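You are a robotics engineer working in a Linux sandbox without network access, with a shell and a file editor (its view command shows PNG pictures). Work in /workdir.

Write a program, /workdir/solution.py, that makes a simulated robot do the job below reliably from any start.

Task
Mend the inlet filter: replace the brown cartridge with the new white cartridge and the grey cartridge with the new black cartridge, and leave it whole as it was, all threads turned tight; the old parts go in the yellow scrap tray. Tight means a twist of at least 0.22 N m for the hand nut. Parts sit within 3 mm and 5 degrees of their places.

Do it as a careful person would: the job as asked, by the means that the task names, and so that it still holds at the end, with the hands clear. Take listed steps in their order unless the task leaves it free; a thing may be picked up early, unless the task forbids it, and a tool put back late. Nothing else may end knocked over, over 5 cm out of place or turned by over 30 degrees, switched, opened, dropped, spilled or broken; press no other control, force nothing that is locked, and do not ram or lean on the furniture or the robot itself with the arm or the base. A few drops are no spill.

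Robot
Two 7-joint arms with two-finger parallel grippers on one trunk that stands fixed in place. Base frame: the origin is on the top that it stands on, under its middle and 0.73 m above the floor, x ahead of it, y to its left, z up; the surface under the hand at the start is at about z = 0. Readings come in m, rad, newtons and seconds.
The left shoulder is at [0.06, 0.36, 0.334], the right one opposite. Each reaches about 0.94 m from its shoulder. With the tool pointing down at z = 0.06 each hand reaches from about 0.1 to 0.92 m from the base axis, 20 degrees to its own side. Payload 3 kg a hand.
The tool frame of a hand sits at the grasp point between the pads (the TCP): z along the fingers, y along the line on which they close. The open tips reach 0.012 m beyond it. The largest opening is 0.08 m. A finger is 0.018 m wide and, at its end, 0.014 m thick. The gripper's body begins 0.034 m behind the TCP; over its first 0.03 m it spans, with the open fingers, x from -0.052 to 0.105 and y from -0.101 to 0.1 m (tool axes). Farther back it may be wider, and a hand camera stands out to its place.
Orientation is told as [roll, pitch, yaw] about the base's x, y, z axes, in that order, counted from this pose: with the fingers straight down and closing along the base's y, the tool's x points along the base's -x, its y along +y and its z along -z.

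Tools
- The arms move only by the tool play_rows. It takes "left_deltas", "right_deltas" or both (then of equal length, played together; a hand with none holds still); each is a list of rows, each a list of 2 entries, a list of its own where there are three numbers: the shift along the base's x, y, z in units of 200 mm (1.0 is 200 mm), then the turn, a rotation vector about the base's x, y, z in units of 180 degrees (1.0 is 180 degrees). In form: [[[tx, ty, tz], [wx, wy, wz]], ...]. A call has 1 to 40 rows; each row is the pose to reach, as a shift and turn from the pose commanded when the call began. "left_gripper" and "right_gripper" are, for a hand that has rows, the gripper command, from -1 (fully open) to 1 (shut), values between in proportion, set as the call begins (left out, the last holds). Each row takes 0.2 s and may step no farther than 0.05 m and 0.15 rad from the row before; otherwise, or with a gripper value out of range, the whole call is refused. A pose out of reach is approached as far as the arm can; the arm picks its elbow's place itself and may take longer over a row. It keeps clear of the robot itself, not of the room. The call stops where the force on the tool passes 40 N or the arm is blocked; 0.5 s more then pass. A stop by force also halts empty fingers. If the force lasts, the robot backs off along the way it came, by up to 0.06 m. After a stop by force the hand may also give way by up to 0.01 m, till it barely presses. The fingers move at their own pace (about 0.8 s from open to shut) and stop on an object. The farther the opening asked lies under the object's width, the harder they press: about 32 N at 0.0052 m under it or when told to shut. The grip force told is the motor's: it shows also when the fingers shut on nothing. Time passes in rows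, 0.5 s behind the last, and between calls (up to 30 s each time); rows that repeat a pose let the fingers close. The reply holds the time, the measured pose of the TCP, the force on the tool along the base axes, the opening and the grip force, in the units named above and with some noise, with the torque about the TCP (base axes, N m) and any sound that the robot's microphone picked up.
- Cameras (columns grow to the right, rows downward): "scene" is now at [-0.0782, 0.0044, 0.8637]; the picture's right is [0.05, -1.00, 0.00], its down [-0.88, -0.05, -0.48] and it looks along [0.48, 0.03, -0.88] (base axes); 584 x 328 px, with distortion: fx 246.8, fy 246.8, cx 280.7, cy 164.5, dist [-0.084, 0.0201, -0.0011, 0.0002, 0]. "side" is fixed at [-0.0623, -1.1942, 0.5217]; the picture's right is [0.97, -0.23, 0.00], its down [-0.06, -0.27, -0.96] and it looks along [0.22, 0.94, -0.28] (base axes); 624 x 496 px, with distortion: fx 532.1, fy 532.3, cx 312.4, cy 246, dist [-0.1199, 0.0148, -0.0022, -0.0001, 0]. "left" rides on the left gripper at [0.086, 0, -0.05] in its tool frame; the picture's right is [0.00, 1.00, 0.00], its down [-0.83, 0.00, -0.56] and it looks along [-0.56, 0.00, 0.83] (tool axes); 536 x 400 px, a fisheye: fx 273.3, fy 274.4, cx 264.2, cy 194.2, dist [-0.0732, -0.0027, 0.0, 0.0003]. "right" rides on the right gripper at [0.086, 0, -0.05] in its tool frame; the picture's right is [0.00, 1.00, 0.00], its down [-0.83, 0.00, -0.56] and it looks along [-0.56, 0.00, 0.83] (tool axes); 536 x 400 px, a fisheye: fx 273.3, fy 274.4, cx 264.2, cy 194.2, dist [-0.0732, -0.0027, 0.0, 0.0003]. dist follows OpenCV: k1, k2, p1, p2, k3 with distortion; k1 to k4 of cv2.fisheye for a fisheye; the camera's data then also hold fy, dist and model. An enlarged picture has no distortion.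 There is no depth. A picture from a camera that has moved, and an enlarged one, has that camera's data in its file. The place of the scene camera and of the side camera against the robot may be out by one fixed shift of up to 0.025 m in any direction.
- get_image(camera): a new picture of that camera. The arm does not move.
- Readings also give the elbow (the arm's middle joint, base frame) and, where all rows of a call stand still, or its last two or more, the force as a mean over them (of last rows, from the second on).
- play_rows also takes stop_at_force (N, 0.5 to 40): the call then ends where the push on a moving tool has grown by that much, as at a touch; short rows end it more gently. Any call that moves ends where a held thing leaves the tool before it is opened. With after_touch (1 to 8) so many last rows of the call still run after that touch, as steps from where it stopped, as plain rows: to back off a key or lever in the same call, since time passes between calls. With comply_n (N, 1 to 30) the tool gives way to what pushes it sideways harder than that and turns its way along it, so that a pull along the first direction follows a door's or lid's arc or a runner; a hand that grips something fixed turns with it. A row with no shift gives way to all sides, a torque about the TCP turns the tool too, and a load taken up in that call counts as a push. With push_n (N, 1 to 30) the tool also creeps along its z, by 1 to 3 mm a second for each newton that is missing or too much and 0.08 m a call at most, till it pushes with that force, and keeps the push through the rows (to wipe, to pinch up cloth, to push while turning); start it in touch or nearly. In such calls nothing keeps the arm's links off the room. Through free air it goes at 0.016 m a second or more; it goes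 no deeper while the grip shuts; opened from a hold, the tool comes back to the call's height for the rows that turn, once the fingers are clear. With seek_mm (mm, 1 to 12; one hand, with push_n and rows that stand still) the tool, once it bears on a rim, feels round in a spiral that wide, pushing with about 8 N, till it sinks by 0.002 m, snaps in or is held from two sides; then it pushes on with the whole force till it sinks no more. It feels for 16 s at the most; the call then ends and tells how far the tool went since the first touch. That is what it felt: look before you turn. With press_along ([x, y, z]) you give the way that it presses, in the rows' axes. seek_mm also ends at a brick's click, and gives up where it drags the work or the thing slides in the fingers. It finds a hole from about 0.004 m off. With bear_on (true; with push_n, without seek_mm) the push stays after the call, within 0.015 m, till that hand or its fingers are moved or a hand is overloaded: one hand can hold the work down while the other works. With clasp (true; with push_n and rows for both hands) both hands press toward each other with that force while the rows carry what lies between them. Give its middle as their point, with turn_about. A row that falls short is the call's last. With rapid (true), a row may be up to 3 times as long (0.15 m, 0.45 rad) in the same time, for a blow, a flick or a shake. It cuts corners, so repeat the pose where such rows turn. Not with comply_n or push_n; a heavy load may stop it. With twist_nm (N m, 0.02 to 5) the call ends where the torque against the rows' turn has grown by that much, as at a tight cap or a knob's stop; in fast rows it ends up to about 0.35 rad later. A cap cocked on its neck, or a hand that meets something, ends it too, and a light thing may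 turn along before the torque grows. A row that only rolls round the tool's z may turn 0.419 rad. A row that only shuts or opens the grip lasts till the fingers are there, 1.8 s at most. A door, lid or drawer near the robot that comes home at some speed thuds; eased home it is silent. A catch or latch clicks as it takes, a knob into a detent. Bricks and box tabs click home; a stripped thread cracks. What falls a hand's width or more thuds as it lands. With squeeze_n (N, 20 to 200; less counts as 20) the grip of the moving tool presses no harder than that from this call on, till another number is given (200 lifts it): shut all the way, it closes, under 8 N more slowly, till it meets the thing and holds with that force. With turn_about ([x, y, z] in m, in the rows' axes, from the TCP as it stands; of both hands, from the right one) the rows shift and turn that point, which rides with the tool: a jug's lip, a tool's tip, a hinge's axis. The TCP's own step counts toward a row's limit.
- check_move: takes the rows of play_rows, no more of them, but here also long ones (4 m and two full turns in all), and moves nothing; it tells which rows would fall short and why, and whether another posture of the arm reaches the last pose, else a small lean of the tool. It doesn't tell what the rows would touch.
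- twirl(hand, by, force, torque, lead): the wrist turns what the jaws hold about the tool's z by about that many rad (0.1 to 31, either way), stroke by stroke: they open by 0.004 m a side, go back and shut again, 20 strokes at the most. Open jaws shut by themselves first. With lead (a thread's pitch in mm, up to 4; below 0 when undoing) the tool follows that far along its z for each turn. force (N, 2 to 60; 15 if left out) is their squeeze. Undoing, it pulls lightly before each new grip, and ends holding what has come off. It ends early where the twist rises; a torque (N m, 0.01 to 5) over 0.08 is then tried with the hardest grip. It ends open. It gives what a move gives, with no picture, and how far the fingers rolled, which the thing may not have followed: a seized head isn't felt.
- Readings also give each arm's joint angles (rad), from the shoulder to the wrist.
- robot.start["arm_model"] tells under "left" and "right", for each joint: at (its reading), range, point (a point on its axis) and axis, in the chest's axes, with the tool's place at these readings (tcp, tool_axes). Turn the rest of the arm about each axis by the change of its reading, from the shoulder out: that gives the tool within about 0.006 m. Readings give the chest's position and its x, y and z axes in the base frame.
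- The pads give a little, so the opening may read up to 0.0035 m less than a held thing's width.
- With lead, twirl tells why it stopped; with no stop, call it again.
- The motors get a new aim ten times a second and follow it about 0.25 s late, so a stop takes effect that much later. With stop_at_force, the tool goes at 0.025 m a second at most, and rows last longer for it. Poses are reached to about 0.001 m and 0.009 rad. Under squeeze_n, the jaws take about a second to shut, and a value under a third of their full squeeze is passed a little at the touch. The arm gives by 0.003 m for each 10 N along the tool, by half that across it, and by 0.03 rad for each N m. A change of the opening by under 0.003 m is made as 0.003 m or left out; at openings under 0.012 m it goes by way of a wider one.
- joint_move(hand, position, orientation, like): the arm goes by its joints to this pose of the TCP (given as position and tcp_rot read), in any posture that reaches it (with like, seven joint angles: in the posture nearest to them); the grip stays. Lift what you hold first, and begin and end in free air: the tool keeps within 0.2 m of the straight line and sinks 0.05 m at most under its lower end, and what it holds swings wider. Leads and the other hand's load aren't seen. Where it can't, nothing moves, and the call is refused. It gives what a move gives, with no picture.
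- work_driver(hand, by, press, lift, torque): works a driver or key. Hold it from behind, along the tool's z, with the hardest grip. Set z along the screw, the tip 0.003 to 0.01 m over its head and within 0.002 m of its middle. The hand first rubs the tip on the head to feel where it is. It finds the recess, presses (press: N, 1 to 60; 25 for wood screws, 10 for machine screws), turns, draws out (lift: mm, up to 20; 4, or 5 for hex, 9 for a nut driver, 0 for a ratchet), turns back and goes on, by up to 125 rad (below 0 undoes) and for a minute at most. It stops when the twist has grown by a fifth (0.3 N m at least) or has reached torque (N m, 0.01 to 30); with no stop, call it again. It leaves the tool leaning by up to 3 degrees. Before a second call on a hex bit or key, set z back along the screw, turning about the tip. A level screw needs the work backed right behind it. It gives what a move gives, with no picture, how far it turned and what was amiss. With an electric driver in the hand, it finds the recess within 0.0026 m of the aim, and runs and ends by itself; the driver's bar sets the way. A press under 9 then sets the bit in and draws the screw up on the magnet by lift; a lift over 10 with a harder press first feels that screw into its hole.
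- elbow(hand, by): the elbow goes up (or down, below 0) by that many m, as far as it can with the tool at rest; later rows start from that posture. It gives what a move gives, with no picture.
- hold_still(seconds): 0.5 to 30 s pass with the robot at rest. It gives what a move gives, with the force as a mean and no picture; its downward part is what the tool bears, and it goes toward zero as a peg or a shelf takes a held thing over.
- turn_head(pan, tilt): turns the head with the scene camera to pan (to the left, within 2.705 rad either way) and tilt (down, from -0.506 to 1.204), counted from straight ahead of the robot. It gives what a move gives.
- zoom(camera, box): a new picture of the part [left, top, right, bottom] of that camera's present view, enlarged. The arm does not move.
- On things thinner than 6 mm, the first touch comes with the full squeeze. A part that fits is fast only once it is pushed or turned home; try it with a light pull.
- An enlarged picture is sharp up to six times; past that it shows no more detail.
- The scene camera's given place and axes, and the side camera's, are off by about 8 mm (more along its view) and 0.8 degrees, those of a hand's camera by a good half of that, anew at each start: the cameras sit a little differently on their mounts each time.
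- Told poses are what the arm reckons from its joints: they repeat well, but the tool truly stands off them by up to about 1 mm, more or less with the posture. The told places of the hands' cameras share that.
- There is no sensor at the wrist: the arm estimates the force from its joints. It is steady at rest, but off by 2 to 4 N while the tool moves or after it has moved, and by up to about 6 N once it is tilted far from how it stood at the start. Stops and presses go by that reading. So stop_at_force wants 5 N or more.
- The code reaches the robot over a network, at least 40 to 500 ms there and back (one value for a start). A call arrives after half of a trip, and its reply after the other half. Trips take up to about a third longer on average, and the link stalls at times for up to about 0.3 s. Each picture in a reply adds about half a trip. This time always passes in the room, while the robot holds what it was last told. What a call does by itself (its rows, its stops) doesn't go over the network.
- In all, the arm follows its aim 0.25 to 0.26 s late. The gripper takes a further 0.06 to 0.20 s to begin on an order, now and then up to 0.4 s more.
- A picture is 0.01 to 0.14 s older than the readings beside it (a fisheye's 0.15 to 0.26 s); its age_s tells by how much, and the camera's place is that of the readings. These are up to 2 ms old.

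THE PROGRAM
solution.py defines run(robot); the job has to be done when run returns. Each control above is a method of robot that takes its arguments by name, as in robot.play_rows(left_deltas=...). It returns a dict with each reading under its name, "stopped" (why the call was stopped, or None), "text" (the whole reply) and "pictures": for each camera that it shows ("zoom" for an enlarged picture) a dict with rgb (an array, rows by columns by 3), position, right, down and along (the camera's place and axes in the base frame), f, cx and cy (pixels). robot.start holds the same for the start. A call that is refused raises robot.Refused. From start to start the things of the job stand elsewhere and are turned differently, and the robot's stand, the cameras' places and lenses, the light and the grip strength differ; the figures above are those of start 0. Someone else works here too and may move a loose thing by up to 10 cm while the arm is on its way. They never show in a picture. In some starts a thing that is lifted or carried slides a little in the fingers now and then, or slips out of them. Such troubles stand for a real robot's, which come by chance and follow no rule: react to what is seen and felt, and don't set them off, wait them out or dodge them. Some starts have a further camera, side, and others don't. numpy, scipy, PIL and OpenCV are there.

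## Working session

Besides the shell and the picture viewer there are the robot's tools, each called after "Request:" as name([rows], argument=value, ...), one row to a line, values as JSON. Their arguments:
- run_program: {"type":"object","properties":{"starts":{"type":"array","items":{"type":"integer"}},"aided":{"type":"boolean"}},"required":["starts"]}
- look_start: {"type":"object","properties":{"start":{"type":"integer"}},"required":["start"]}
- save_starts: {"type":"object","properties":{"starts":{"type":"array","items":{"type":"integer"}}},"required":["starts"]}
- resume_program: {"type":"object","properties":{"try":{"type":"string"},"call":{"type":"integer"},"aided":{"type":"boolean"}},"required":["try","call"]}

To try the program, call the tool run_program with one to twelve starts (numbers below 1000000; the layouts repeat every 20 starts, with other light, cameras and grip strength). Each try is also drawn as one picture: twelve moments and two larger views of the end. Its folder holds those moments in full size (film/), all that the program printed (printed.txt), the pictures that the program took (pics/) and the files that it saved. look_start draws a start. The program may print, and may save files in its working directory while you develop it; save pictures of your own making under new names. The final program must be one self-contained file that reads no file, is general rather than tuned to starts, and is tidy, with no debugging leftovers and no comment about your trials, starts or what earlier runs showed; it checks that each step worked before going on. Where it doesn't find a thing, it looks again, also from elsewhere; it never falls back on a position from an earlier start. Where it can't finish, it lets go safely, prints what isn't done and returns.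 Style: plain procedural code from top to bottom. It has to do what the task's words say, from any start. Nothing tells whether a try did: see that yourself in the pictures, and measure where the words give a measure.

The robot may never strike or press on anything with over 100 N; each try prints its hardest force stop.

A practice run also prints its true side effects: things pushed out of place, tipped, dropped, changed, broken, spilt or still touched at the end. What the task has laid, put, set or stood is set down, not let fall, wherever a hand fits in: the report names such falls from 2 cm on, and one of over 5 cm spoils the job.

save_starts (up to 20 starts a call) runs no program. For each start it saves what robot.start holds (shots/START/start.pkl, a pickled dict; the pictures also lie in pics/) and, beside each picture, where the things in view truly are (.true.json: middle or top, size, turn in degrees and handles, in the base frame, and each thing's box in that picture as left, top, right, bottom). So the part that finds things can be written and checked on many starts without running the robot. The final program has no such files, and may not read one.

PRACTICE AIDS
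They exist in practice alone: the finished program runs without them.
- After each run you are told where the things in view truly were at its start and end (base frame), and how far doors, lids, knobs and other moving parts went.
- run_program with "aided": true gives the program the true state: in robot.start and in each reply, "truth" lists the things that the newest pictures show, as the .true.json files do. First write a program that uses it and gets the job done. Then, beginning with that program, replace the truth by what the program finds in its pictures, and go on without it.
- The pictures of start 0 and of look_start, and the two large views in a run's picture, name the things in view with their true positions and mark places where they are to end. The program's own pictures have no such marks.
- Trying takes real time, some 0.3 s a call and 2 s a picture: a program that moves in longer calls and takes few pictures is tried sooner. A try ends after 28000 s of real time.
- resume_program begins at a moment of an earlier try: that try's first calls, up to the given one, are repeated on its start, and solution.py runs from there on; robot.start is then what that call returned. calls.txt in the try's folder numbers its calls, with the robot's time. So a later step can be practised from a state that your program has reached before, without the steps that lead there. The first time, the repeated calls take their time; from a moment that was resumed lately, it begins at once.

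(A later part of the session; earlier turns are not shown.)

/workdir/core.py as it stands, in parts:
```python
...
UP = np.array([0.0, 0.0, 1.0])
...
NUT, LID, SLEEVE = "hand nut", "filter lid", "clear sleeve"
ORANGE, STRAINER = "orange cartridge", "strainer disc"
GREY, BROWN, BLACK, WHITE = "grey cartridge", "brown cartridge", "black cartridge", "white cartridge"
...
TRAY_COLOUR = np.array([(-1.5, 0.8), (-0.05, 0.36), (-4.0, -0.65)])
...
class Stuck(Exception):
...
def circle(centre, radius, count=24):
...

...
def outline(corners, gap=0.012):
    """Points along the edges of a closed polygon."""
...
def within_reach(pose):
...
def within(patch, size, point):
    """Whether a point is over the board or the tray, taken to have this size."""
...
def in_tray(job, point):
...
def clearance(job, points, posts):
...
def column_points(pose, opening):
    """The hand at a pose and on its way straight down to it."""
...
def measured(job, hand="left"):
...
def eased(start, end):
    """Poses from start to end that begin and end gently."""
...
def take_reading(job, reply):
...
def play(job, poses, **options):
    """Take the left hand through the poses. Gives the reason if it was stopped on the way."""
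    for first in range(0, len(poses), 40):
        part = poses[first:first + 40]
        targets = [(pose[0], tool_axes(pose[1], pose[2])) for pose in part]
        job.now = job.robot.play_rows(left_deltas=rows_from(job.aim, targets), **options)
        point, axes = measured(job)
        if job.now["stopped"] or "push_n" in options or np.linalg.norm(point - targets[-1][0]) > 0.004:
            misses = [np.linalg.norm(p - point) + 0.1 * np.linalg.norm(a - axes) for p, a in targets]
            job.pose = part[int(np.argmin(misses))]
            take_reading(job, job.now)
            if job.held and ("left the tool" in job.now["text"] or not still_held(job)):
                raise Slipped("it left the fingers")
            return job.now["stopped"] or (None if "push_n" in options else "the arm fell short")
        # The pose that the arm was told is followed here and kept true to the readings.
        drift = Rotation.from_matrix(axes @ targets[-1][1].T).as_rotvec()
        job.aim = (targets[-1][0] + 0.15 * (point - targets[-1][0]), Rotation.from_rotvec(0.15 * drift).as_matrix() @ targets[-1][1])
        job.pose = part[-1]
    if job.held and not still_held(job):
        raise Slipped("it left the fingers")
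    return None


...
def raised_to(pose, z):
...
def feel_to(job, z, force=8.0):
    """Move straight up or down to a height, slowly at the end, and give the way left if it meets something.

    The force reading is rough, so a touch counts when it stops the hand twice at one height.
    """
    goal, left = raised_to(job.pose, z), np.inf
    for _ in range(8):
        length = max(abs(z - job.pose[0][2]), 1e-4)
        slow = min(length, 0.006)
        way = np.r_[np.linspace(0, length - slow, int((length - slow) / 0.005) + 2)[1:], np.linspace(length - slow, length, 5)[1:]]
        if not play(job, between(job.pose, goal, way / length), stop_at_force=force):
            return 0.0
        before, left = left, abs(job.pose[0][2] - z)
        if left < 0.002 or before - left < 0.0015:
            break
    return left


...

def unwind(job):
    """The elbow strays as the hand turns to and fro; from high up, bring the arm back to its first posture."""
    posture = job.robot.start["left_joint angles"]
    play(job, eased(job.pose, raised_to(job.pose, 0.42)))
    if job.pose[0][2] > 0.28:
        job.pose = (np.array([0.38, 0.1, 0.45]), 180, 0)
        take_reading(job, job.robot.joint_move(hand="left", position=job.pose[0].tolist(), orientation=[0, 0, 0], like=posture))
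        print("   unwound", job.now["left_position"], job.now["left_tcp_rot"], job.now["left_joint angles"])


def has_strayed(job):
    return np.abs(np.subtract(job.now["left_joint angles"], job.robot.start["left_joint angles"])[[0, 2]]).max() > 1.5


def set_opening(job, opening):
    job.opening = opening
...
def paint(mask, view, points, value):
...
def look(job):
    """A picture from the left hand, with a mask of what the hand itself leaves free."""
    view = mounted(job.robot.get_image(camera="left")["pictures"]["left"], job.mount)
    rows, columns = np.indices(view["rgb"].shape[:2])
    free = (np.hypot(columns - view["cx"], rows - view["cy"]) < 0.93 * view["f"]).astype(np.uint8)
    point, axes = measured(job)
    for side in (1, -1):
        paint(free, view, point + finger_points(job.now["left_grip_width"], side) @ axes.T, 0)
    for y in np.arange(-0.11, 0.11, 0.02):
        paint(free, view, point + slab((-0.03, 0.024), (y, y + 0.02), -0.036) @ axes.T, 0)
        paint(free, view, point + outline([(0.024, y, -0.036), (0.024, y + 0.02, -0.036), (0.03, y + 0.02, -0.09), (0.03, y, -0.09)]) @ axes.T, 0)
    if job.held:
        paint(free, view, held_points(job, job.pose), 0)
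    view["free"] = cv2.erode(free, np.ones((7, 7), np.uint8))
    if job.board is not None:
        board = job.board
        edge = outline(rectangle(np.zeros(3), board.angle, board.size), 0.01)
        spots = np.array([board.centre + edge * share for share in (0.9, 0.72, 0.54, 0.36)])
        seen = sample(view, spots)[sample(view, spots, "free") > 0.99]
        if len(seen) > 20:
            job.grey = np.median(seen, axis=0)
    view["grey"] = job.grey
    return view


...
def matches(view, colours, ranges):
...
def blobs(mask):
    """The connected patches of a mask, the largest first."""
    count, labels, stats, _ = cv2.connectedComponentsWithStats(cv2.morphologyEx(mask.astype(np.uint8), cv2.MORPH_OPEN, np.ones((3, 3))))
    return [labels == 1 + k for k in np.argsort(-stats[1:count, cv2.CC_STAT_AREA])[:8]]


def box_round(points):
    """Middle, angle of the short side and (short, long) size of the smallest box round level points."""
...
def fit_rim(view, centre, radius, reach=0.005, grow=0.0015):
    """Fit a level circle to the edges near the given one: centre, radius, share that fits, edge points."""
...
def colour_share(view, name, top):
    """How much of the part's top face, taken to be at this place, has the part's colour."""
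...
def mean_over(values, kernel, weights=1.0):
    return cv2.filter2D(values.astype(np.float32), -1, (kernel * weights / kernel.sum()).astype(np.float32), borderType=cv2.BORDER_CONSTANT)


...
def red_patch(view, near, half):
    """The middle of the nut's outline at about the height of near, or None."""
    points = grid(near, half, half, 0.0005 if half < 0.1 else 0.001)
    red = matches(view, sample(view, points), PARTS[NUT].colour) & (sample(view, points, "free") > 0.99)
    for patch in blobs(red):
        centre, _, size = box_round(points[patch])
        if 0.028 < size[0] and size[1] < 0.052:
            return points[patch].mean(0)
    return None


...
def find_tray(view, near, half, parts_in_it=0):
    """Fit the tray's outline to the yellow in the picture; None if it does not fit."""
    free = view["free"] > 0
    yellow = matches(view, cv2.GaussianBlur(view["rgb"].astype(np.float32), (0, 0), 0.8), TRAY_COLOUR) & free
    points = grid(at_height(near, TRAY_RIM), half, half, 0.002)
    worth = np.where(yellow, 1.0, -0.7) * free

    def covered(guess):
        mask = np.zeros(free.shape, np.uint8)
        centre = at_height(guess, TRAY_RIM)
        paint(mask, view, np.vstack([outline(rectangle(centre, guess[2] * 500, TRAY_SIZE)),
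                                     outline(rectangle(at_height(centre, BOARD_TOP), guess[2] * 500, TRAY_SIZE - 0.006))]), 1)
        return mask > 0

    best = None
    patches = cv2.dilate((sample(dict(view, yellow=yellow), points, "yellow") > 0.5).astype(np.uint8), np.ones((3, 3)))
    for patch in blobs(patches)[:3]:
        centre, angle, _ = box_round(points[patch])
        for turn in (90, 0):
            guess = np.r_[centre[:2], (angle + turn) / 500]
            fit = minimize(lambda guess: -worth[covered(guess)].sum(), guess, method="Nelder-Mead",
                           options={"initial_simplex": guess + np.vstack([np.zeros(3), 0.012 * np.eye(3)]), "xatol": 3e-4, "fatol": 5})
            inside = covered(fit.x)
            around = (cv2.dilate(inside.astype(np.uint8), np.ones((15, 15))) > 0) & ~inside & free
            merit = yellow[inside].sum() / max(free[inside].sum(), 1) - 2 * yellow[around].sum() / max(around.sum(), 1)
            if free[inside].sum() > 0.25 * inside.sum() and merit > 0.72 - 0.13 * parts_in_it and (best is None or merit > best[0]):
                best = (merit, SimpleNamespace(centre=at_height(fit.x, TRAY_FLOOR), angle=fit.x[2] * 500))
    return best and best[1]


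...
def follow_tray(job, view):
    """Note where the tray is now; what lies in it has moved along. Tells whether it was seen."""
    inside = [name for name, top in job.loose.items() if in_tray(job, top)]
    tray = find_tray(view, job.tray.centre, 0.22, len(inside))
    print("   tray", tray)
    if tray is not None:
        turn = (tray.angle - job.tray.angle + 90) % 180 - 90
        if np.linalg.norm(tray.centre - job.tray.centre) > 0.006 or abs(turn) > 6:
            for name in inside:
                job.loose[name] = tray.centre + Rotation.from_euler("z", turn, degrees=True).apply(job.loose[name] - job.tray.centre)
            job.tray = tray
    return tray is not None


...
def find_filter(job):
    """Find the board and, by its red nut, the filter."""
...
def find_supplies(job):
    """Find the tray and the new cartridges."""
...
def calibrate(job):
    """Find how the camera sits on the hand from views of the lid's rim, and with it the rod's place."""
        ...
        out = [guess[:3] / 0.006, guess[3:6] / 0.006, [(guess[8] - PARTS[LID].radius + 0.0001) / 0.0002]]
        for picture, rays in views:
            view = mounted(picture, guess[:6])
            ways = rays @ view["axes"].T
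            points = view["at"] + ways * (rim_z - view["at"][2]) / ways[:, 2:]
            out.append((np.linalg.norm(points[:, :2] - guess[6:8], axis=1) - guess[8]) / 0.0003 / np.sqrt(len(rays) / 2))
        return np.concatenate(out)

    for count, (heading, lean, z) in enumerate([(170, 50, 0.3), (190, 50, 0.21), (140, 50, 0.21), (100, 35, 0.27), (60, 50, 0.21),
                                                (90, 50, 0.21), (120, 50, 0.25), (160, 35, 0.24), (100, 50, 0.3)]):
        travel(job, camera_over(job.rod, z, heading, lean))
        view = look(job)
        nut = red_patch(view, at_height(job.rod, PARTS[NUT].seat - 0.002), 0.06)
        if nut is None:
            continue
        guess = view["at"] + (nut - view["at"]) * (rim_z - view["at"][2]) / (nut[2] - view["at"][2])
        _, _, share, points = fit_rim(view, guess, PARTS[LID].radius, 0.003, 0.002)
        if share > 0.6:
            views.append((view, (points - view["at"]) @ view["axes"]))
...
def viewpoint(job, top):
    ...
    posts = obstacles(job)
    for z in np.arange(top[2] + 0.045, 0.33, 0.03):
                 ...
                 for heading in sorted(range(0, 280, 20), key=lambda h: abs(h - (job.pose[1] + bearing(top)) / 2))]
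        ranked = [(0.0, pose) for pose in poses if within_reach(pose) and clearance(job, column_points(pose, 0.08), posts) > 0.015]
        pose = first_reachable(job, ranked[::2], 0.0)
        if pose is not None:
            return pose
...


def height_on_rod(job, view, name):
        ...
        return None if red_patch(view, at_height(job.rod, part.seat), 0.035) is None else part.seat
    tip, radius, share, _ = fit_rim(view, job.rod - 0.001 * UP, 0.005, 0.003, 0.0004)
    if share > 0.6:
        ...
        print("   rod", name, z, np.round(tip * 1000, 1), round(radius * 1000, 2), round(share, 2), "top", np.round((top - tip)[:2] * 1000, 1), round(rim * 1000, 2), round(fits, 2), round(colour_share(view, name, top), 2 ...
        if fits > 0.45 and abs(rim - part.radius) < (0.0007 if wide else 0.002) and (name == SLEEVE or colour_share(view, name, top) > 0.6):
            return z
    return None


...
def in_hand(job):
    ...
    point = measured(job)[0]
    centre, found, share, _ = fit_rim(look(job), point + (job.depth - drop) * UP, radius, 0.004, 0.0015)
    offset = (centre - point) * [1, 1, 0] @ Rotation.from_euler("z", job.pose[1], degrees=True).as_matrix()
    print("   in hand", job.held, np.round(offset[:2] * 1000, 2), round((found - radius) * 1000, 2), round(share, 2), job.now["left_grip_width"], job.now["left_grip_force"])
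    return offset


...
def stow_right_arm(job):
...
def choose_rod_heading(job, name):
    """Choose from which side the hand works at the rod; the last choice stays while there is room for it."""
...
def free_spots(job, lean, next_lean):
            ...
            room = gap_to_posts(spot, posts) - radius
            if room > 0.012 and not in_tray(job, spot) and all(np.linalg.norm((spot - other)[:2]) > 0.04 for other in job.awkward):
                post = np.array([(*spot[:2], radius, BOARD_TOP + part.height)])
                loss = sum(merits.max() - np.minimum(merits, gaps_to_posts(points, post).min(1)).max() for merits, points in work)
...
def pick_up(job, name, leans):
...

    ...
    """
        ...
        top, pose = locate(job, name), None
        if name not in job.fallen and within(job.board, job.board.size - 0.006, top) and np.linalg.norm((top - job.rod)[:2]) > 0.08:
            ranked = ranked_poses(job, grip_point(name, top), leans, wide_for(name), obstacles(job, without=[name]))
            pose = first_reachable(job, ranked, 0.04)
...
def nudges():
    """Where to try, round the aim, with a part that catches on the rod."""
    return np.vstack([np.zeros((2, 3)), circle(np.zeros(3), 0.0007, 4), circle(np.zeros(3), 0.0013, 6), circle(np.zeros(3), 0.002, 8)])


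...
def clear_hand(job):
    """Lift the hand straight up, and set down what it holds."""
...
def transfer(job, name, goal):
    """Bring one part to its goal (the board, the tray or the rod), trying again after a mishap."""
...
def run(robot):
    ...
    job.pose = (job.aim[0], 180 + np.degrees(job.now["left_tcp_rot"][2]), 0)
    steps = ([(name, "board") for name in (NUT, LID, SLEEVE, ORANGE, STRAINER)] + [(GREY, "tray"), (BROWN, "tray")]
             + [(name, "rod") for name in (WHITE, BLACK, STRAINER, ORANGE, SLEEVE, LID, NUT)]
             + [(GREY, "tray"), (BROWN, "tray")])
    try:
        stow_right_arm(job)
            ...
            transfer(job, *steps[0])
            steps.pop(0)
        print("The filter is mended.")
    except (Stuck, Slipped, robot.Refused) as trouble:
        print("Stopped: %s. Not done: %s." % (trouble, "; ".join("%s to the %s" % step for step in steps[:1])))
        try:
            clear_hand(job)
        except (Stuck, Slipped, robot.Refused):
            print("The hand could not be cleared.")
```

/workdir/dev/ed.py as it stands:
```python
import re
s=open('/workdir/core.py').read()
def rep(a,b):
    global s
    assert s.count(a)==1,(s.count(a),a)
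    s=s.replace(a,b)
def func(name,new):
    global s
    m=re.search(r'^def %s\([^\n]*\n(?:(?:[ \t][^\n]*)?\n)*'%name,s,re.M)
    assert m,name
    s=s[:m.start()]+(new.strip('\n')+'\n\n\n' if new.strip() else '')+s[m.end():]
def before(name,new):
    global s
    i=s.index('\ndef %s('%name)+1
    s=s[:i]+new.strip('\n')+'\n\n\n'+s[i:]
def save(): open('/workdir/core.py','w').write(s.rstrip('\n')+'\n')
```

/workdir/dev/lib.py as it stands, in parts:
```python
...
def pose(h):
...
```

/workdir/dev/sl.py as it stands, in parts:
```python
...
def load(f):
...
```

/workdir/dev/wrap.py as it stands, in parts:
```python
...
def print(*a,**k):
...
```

View /workdir/v/a.png

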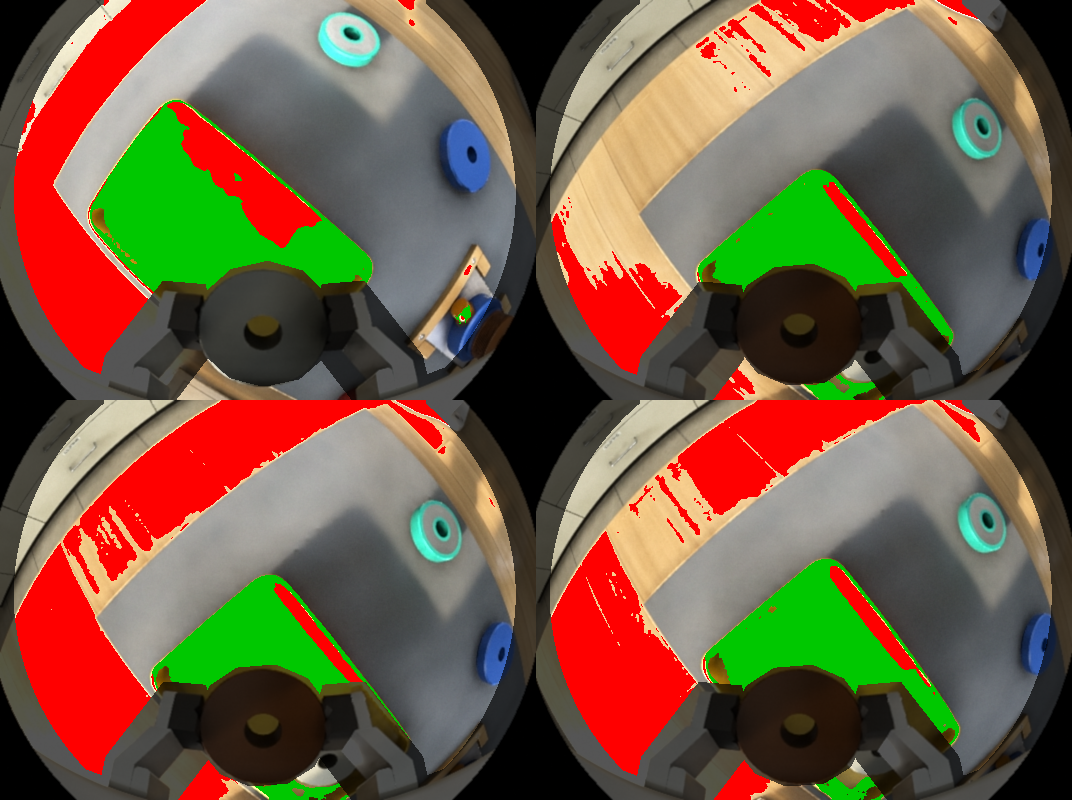

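```bash
cd /workdir && cp core.py core_v033.py && python3 - <<'E'
exec(open('dev/ed.py').read())
rep('''    free = view["free"] > 0
    yellow = matches(view, cv2.GaussianBlur(view["rgb"].astype(np.float32), (0, 0), 0.8), TRAY_COLOUR) & free
''','''    colours = cv2.GaussianBlur(view["rgb"].astype(np.float32), (0, 0), 0.8)
    yellow = matches(view, colours, TRAY_COLOUR) & (view["free"] > 0)
    # Where light washes the picture out, it tells nothing of the colour.
    free = yellow | ((view["free"] > 0) & (colours[..., 0] < 245))
''')
save()
E
cat > dev/tr2.py <<'E'
import sys; sys.path.insert(0,"dev")
from sl import *
import core_v033 as old
from multiprocessing import Pool
def one(run):
    out=[]; k=0
    for f in sorted(glob.glob(run+'/s*.pkl'),key=lambda f:int(f.split('/s')[-1][:-4])):
        d=pickle.load(open(f,'rb'))
        by=d['by'][1]
        if d['state'].get('tray') is None or by not in('scrap','survey'): continue
        if by=='survey':
            k+=1
            if k%3: continue
        d,job,v,T=load(f)
        n=len([1 for top in job.loose.values() if in_tray(job,top)])
        out.append((f,by,old.find_tray(v,job.tray.centre,0.22,n),find_tray(v,job.tray.centre,0.22,n)))
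    return out
if __name__=='__main__':
    runs=sorted(glob.glob('runs/03[23]_start*'))
    runs=[r for r in runs if glob.glob(r+'/s*.pkl')]
    with Pool(4) as p: R=p.map(one,runs)
    for run,o in zip(runs,R):
        ref=np.median([e[3].centre for e in o if e[1]=='survey' and e[3]],axis=0)
        def err(t): return 'None' if t is None else '%d/%d'%(np.linalg.norm(t.centre-ref)*1000,abs((t.angle)%180-90))
        print(run[5:],' | '.join(by+' '+' '.join(err(e[2])+'>'+err(e[3]) for e in o if e[1]==by) for by in('scrap','survey')))
E
nproc; time python3 dev/tr2.py
```

```text
2
032_start23 scrap 3/0>3/0 2/0>2/0 1/0>1/0 1/0>1/0 | survey 0/1>0/1 0/0>0/0 0/0>0/0 0/0>0/0 0/0>0/0 0/0>0/0
032_start24 scrap 2/0>2/0 3/0>3/0 1/0>1/0 1/0>1/0 | survey 0/0>0/0 0/0>0/0 0/0>0/0 1/0>1/0 0/0>0/0 0/0>0/0
032_start25 scrap 2/0>2/0 2/0>2/0 1/0>1/0 2/0>2/0 | survey 0/0>0/0 0/0>0/0 0/0>0/0 0/0>0/0 0/0>0/1 0/0>0/0
032_start26 scrap 2/0>2/0 2/0>2/0 1/0>1/0 1/0>1/0 | survey 0/0>0/0 0/0>0/0 0/0>0/0 0/0>0/0 1/0>1/0
032_start27 scrap 2/0>2/0 2/0>2/0 1/0>1/0 1/0>1/0 | survey 0/0>0/0 0/0>0/0 0/0>0/0 0/0>0/0 0/0>0/0 1/0>1/0
032_start28 scrap 3/0>3/0 3/0>3/0 2/0>2/0 2/0>2/0 | survey 0/0>0/0 0/0>0/0 0/0>0/0 0/0>0/0 1/0>1/0 0/0>0/0 1/0>1/0 2/0>2/0
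032_start29 scrap 3/0>3/0 2/0>2/0 0/0>0/0 0/0>0/0 | survey 0/0>0/0 0/0>0/0 0/0>0/0 0/0>0/0 0/0>0/0
032_start30 scrap 3/0>3/0 3/0>3/0 0/0>0/0 1/0>1/0 | survey 0/0>0/0 0/0>0/0 0/0>0/0 0/0>0/0 1/0>1/0
032_start31 scrap 4/0>4/0 3/0>3/0 4/0>4/0 3/0>3/0 | survey 0/0>0/0 0/0>0/0 0/0>0/0 0/0>0/0 0/0>0/0
032_start32 scrap 0/0>0/0 0/0>0/0 1/0>1/0 1/0>1/0 | survey 0/0>0/0 0/0>0/0 0/0>0/1 0/0>0/0 0/0>0/0
032_start33 scrap 0/0>0/0 0/0>0/0 1/0>1/0 1/0>1/0 | survey 0/0>0/0 0/0>0/0 0/0>0/0 0/0>0/0 0/0>0/0
032_start34 scrap 2/0>2/0 2/0>2/0 1/0>1/0 1/0>1/0 | survey 0/0>0/0 0/0>0/0 0/0>0/0 1/0>0/0 0/0>0/0 0/0>0/0 0/0>0/0 1/0>1/0 1/0>1/0
033_start28 scrap 3/0>3/0 3/0>3/0 2/0>2/0 2/0>2/0 | survey 0/0>0/0 0/0>0/0 0/0>0/0 0/0>0/0 0/1>0/1
033_start34 scrap 2/0>2/0 2/0>2/0 1/0>1/0 1/0>1/0 | survey 0/0>0/0 0/0>0/0 0/0>0/0 0/0>0/0 0/0>0/0
033_start35 scrap 3/0>3/0 3/0>3/0 1/0>1/0 1/0>1/0 | survey 0/0>0/0 0/0>1/0 0/0>0/0 0/0>0/0 0/0>0/0
033_start36 scrap 3/0>3/0 3/0>3/0 2/0>2/0 2/0>2/0 | survey 0/0>0/0 0/0>0/0 0/0>0/0 0/1>0/1 0/0>1/1
033_start37 scrap 3/0>3/0 3/0>3/0 3/0>3/0 3/0>3/0 | survey 1/0>1/0 0/0>0/0 1/0>1/0 1/0>1/0 0/0>0/0
033_start38 scrap 0/0>0/0 0/0>0/0 1/0>1/0 1/0>1/0 | survey 0/1>0/1 0/0>0/0 0/0>0/0 0/0>0/0 0/0>0/0
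033_start39 scrap None>3/0 1/0>1/0 2/0>2/0 1/4>2/0 10/0>2/0 2/0>2/0 1/0>1/0 0/0>0/0 | survey 0/0>0/0 1/0>1/1 1/0>2/2 1/0>2/1 0/0>0/0 1/0>1/0
033_start40 scrap 4/0>4/0 4/0>4/0 1/0>1/0 1/0>1/0 | survey 0/0>0/0 0/0>0/0 0/0>0/0 0/0>0/0 1/0>1/0
033_start41 scrap 2/0>2/0 2/0>2/0 0/0>0/0 1/0>1/0 | survey 0/0>0/0 0/0>0/0 0/0>0/0 0/0>0/0 0/0>0/0
033_start42 scrap 3/0>3/0 3/0>3/0 1/0>1/0 1/0>1/0 | survey 0/0>0/0 0/0>0/0 0/0>0/0 1/0>0/0 0/0>0/0
real	0m25.532s
user	0m47.523s
sys	0m1.447s
```

```bash
cd /workdir && python3 - <<'E'
exec(open('dev/ed.py').read())
func('unwind','''
def unwind(job):
    """The elbow strays as the hand turns to and fro; from high up, bring the arm back to its first posture."""
    play(job, eased(job.pose, raised_to(job.pose, 0.42)))
    if job.pose[0][2] > 0.28:
        home = (np.array([0.38, 0.1, 0.45]), 180, 0)
        try:
            reply = job.robot.joint_move(hand="left", position=home[0].tolist(), orientation=[0, 0, 0],
                                         like=job.robot.start["left_joint angles"])
        except job.robot.Refused:
            return
        job.pose = home
        take_reading(job, reply)
        print("   unwound", job.now["left_position"], job.now["left_tcp_rot"], job.now["left_joint angles"])
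''')
rep('''    steps = ([(name, "board") for name in (NUT, LID, SLEEVE, ORANGE, STRAINER)] + [(GREY, "tray"), (BROWN, "tray")]
             + [(name, "rod") for name in (WHITE, BLACK, STRAINER, ORANGE, SLEEVE, LID, NUT)]
             + [(GREY, "tray"), (BROWN, "tray")])
''','''    scrapping = [(GREY, "tray"), (BROWN, "tray")]
    steps = ([(name, "board") for name in (NUT, LID, SLEEVE, ORANGE, STRAINER)] + scrapping
             + [(name, "rod") for name in (WHITE, BLACK, STRAINER, ORANGE, SLEEVE, LID, NUT)])
''')
rep('''            steps.pop(0)
        print("The filter is mended.")
    except (Stuck, Slipped, robot.Refused) as trouble:
        print("Stopped: %s. Not done: %s." % (trouble, "; ".join("%s to the %s" % step for step in steps[:1])))
''','''            steps.pop(0)
        # The old parts are looked for in the tray once more, and put back if they have left it.
        steps = scrapping
        while steps:
            transfer(job, *steps[0])
            steps.pop(0)
        print("The filter is mended.")
    except Exception as trouble:
        print("Stopped: %s. Not done: %s." % (trouble, "; ".join("%s to the %s" % step for step in steps)))
''')
save()
E
cat > dev/clean.py <<'E'
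import re,ast
s=open('/workdir/core.py').read()
s=re.sub(r'''^ +(?:if job\.held: )?print\((?:["']   |"STEP").*\n''','',s,flags=re.M)
def rep(a,b):
    global s
    assert s.count(a)==1,(s.count(a),a)
    s=s.replace(a,b)
rep('tip, radius, share, _ = fit_rim(view, job.rod','tip, _, share, _ = fit_rim(view, job.rod')
rep('''    centre, found, share, _ = fit_rim(look(job), point + (job.depth - drop) * UP, radius, 0.004, 0.0015)
    offset = (centre - point) * [1, 1, 0] @ Rotation.from_euler("z", job.pose[1], degrees=True).as_matrix()
    return offset
''','''    centre = fit_rim(look(job), point + (job.depth - drop) * UP, radius, 0.004, 0.0015)[0]
    return (centre - point) * [1, 1, 0] @ Rotation.from_euler("z", job.pose[1], degrees=True).as_matrix()
''')
rep('''    for count, (heading, lean, z) in enumerate([(170, 50, 0.3), (190, 50, 0.21), (140, 50, 0.21), (100, 35, 0.27), (60, 50, 0.21),
                                                (90, 50, 0.21), (120, 50, 0.25), (160, 35, 0.24), (100, 50, 0.3)]):
''','''    for heading, lean, z in [(170, 50, 0.3), (190, 50, 0.21), (140, 50, 0.21), (100, 35, 0.27), (60, 50, 0.21),
                             (90, 50, 0.21), (120, 50, 0.25), (160, 35, 0.24), (100, 50, 0.3)]:
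''')
open('/workdir/solution.py','w').write(s)
# unused locals, functions and constants
t=ast.parse(s)
loads={n.id for n in ast.walk(t) if isinstance(n,ast.Name) and isinstance(n.ctx,ast.Load)}
for f in t.body:
    if isinstance(f,ast.FunctionDef):
        if f.name not in loads and f.name!='run': print('unused function',f.name)
        L={n.id for n in ast.walk(f) if isinstance(n,ast.Name) and isinstance(n.ctx,ast.Load)}
        S={n.id for n in ast.walk(f) if isinstance(n,ast.Name) and isinstance(n.ctx,ast.Store)}|{a.arg for a in f.args.args}
        if S-L-{'_'}: print(f.name,'unused',S-L-{'_'})
    elif isinstance(f,ast.Assign):
        for n in ast.walk(f.targets[0]):
            if isinstance(n,ast.Name) and n.id not in loads: print('unused constant',n.id)
    elif isinstance(f,(ast.Import,ast.ImportFrom)):
        for a in f.names:
            if (a.asname or a.name) not in loads: print('unused import',a.name)
E
python3 dev/clean.py; python3 -m py_compile solution.py; grep -n "print(\|open(" solution.py; grep -n "#" solution.py; awk 'length>135' solution.py | wc -l; awk '{ if (length>130) print NR": "length}' solution.py | tr '\n' ' '; tail -42 solution.py
```

```text
red_patch unused {'centre'}
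1413:            print("The %s: %s. Trying again." % (name, mishap))
1440:        print("The filter is mended.")
1442:        print("Stopped: %s. Not done: %s." % (trouble, "; ".join("%s to the %s" % step for step in steps)))
1446:            print("The hand could not be cleared.")
31:# Radius, height, height of the top face in the whole filter, depth of the grip under that face,
32:# and the ranges of brightness, red/green and blue/green (logarithms, against the board's grey).
60:# ---------------------------------------------------------------- geometry
145:# ---------------------------------------------------------------- what is in the hand's way
232:# ---------------------------------------------------------------- moving
275:        # The pose that the arm was told is followed here and kept true to the readings.
440:# ---------------------------------------------------------------- seeing
627:        # Its clear wall makes what lies under it paler or bluer, and has faint edges.
727:    # Where light washes the picture out, it tells nothing of the colour.
755:# ---------------------------------------------------------------- finding things
984:    # The sleeve and the lid can catch on the step that centres them; the other parts on the rod's shoulder.
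1011:# ---------------------------------------------------------------- the steps
1267:        # A part that has slid in the fingers reaches its seat early.
1344:        # It slips some 5 mm over the rod's end before the thread takes it.
1435:        # The old parts are looked for in the tray once more, and put back if they have left it.
5
277: 133 312: 131 477: 146 510: 136 572: 140 746: 135 750: 132 838: 133 970: 131 988: 140 1099: 131 1211: 132 1252: 135 1420: 136             elif goal == "tray":
                scrap(job, name)
            elif name == NUT:
                do_up_nut(job)
            else:
                put_on(job, name)
            return
        except Slipped as mishap:
            print("The %s: %s. Trying again." % (name, mishap))
    raise Stuck("the %s could not be brought to the %s" % (name, goal))


def run(robot):
    job = SimpleNamespace(robot=robot, now=robot.start, mount=np.zeros(6), grey=None, board=None, leaflet=None, rod=None,
                          tray=None, loose={}, fallen={}, stack=[BROWN, GREY, STRAINER, ORANGE, SLEEVE, LID, NUT],
                          felt=[], blocked=[], awkward=[], held=None, load=None, opening=0.08, depth=0.0, grip_lean=0, rod_heading=None)
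    job.aim = measured(job)
    job.pose = (job.aim[0], 180 + np.degrees(job.now["left_tcp_rot"][2]), 0)
    scrapping = [(GREY, "tray"), (BROWN, "tray")]
    steps = ([(name, "board") for name in (NUT, LID, SLEEVE, ORANGE, STRAINER)] + scrapping
             + [(name, "rod") for name in (WHITE, BLACK, STRAINER, ORANGE, SLEEVE, LID, NUT)])
    try:
        stow_right_arm(job)
        find_filter(job)
        calibrate(job)
        find_supplies(job)
        choose_rod_heading(job, NUT)
        while steps:
            transfer(job, *steps[0])
            steps.pop(0)
        # The old parts are looked for in the tray once more, and put back if they have left it.
        steps = scrapping
        while steps:
            transfer(job, *steps[0])
            steps.pop(0)
        print("The filter is mended.")
    except Exception as trouble:
        print("Stopped: %s. Not done: %s." % (trouble, "; ".join("%s to the %s" % step for step in steps)))
        try:
            clear_hand(job)
        except (Stuck, Slipped, robot.Refused):
            print("The hand could not be cleared.")
```

```bash
cd /workdir && python3 - <<'E'
exec(open('dev/ed.py').read())
rep('''        centre, _, size = box_round(points[patch])
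        if 0.028''','''        size = box_round(points[patch])[2]
        if 0.028''')
rep('''        job.aim = (targets[-1][0] + 0.15 * (point - targets[-1][0]), Rotation.from_rotvec(0.15 * drift).as_matrix() @ targets[-1][1])
''','''        job.aim = (targets[-1][0] + 0.15 * (point - targets[-1][0]),
                   Rotation.from_rotvec(0.15 * drift).as_matrix() @ targets[-1][1])
''')
rep('''        way = np.r_[np.linspace(0, length - slow, int((length - slow) / 0.005) + 2)[1:], np.linspace(length - slow, length, 5)[1:]]
''','''        way = np.r_[np.linspace(0, length - slow, int((length - slow) / 0.005) + 2)[1:],
                    np.linspace(length - slow, length, 5)[1:]]
''')
rep('''        paint(free, view, point + outline([(0.024, y, -0.036), (0.024, y + 0.02, -0.036), (0.03, y + 0.02, -0.09), (0.03, y, -0.09)]) @ axes.T, 0)
''','''        front = [(0.024, y, -0.036), (0.024, y + 0.02, -0.036), (0.03, y + 0.02, -0.09), (0.03, y, -0.09)]
        paint(free, view, point + outline(front) @ axes.T, 0)
''')
rep('''    count, labels, stats, _ = cv2.connectedComponentsWithStats(cv2.morphologyEx(mask.astype(np.uint8), cv2.MORPH_OPEN, np.ones((3, 3))))
''','''    solid = cv2.morphologyEx(mask.astype(np.uint8), cv2.MORPH_OPEN, np.ones((3, 3)))
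    count, labels, stats, _ = cv2.connectedComponentsWithStats(solid)
''')
rep('''    return cv2.filter2D(values.astype(np.float32), -1, (kernel * weights / kernel.sum()).astype(np.float32), borderType=cv2.BORDER_CONSTANT)
''','''    shares = (kernel * weights / kernel.sum()).astype(np.float32)
    return cv2.filter2D(values.astype(np.float32), -1, shares, borderType=cv2.BORDER_CONSTANT)
''')
rep('''            fit = minimize(lambda guess: -worth[covered(guess)].sum(), guess, method="Nelder-Mead",
                           options={"initial_simplex": guess + np.vstack([np.zeros(3), 0.012 * np.eye(3)]), "xatol": 3e-4, "fatol": 5})
''','''            simplex = guess + np.vstack([np.zeros(3), 0.012 * np.eye(3)])
            fit = minimize(lambda guess: -worth[covered(guess)].sum(), guess, method="Nelder-Mead",
                           options={"initial_simplex": simplex, "xatol": 3e-4, "fatol": 5})
''')
rep('''            if free[inside].sum() > 0.25 * inside.sum() and merit > 0.72 - 0.13 * parts_in_it and (best is None or merit > best[0]):
''','''            enough_shows = free[inside].sum() > 0.25 * inside.sum()
            if enough_shows and merit > 0.72 - 0.13 * parts_in_it and (best is None or merit > best[0]):
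''')
rep('''        if np.linalg.norm(tray.centre - job.tray.centre) > 0.006 or abs(turn) > 6:
            for name in inside:
                job.loose[name] = tray.centre + Rotation.from_euler("z", turn, degrees=True).apply(job.loose[name] - job.tray.centre)
''','''        if np.linalg.norm(tray.centre - job.tray.centre) > 0.006 or abs(turn) > 6:
            turning = Rotation.from_euler("z", turn, degrees=True)
            for name in inside:
                job.loose[name] = tray.centre + turning.apply(job.loose[name] - job.tray.centre)
''')
rep('''        ranked = [(0.0, pose) for pose in poses if within_reach(pose) and clearance(job, column_points(pose, 0.08), posts) > 0.015]
''','''        ranked = [(0.0, pose) for pose in poses
                  if within_reach(pose) and clearance(job, column_points(pose, 0.08), posts) > 0.015]
''')
rep('''        if fits > 0.45 and abs(rim - part.radius) < (0.0007 if wide else 0.002) and (name == SLEEVE or colour_share(view, name, top) > 0.6):
''','''        right_size = fits > 0.45 and abs(rim - part.radius) < (0.0007 if wide else 0.002)
        if right_size and (name == SLEEVE or colour_share(view, name, top) > 0.6):
''')
rep('''            if room > 0.012 and not in_tray(job, spot) and all(np.linalg.norm((spot - other)[:2]) > 0.04 for other in job.awkward):
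''','''            awkward = any(np.linalg.norm((spot - other)[:2]) <= 0.04 for other in job.awkward)
            if room > 0.012 and not in_tray(job, spot) and not awkward:
''')
rep('''        if name not in job.fallen and within(job.board, job.board.size - 0.006, top) and np.linalg.norm((top - job.rod)[:2]) > 0.08:
''','''        on_open_board = within(job.board, job.board.size - 0.006, top) and np.linalg.norm((top - job.rod)[:2]) > 0.08
        if name not in job.fallen and on_open_board:
''')
rep('''    return np.vstack([np.zeros((2, 3)), circle(np.zeros(3), 0.0007, 4), circle(np.zeros(3), 0.0013, 6), circle(np.zeros(3), 0.002, 8)])
''','''    rings = [circle(np.zeros(3), radius, count) for radius, count in ((0.0007, 4), (0.0013, 6), (0.002, 8))]
    return np.vstack([np.zeros((2, 3))] + rings)
''')
func('run','''
def new_job(robot):
    """All that the program knows of the arm and the bench."""
    job = SimpleNamespace(
        robot=robot, now=robot.start,  # the latest readings
        aim=None, pose=None,           # where the hand was last told to be, as (point, axes) and as a pose
        opening=0.08, held=None,       # the fingers' opening and the part between them
        load=None, depth=0.0, grip_lean=0,  # how that part sits in them
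        mount=np.zeros(6), grey=None,  # the camera's shift and turn on the hand, and the board's colour in it
        board=None, leaflet=None, tray=None, rod=None,
        rod_heading=None,              # from which side the hand works at the rod
        stack=[BROWN, GREY, STRAINER, ORANGE, SLEEVE, LID, NUT],  # the parts on the rod
        loose={}, fallen={},           # the tops of the other parts, and the axes of those that are not upright
        felt=[], blocked=[], awkward=[])  # unseen obstacles, poses that failed, places that were hard to grip at
    job.aim = measured(job)
    job.pose = (job.aim[0], 180 + np.degrees(job.now["left_tcp_rot"][2]), 0)
    return job


def work_through(job, steps):
    """Do the steps in turn, striking each off the list when it is done."""
    while steps:
        print("STEP", *steps[0], job.now["time"])
        transfer(job, *steps[0])
        steps.pop(0)


def run(robot):
    job = new_job(robot)
    scrapping = [(GREY, "tray"), (BROWN, "tray")]
    steps = ([(name, "board") for name in (NUT, LID, SLEEVE, ORANGE, STRAINER)] + scrapping
             + [(name, "rod") for name in (WHITE, BLACK, STRAINER, ORANGE, SLEEVE, LID, NUT)])
    try:
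        stow_right_arm(job)
        find_filter(job)
        calibrate(job)
        find_supplies(job)
        choose_rod_heading(job, NUT)
        print("   bench", job.board, job.leaflet, job.rod, job.tray)
        work_through(job, steps)
        # The old parts are looked for in the tray once more, and put back if they have left it.
        steps += scrapping
        work_through(job, steps)
        print("The filter is mended.")
    except Exception as trouble:
        print("Stopped: %s. Not done: %s." % (trouble, "; ".join("%s to the %s" % step for step in steps)))
        try:
            clear_hand(job)
        except (Stuck, Slipped, robot.Refused):
            print("The hand could not be cleared.")
''')
rep('''        robot=robot, now=robot.start,  # the latest readings
        aim=None, pose=None,           # where the hand was last told to be, as (point, axes) and as a pose
        opening=0.08, held=None,       # the fingers' opening and the part between them
        load=None, depth=0.0, grip_lean=0,  # how that part sits in them
        mount=np.zeros(6), grey=None,  # the camera's shift and turn on the hand, and the board's colour in it
        board=None, leaflet=None, tray=None, rod=None,
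        rod_heading=None,              # from which side the hand works at the rod
        stack=[BROWN, GREY, STRAINER, ORANGE, SLEEVE, LID, NUT],  # the parts on the rod
        loose={}, fallen={},           # the tops of the other parts, and the axes of those that are not upright
        felt=[], blocked=[], awkward=[])  # unseen obstacles, poses that failed, places that were hard to grip at
''','''        robot=robot, now=robot.start,       # the latest readings
        aim=None, pose=None,                # where the hand was last told to be, as (point, axes) and as a pose
        opening=0.08, held=None,            # the fingers' opening and the part between them
        load=None, depth=0.0, grip_lean=0,  # how that part sits in them
        mount=np.zeros(6), grey=None,       # the camera's shift and turn on the hand, and the board's colour in it
        board=None, leaflet=None, tray=None, rod=None,
        rod_heading=None,                   # from which side the hand works at the rod
        stack=[BROWN, GREY, STRAINER, ORANGE, SLEEVE, LID, NUT],
        loose={}, fallen={},                # the tops of the parts off the rod, and the axes of those not upright
        felt=[], blocked=[], awkward=[])    # unseen obstacles, poses that failed, places that were hard to grip at
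''')
save()
E
python3 dev/clean.py; python3 -m py_compile solution.py core.py; grep -n "print(\|open(" solution.py; awk '{ if (length>130) print NR": "length}' solution.py | tr '\n' ' '; wc -l solution.py; cp solution.py final_v1.py; diff core.py solution.py | grep -c '^<'
```

```text
1426:            print("The %s: %s. Trying again." % (name, mishap))
1470:        print("The filter is mended.")
1472:        print("Stopped: %s. Not done: %s." % (trouble, "; ".join("%s to the %s" % step for step in steps)))
1476:            print("The hand could not be cleared.")
1476 solution.py
25
```

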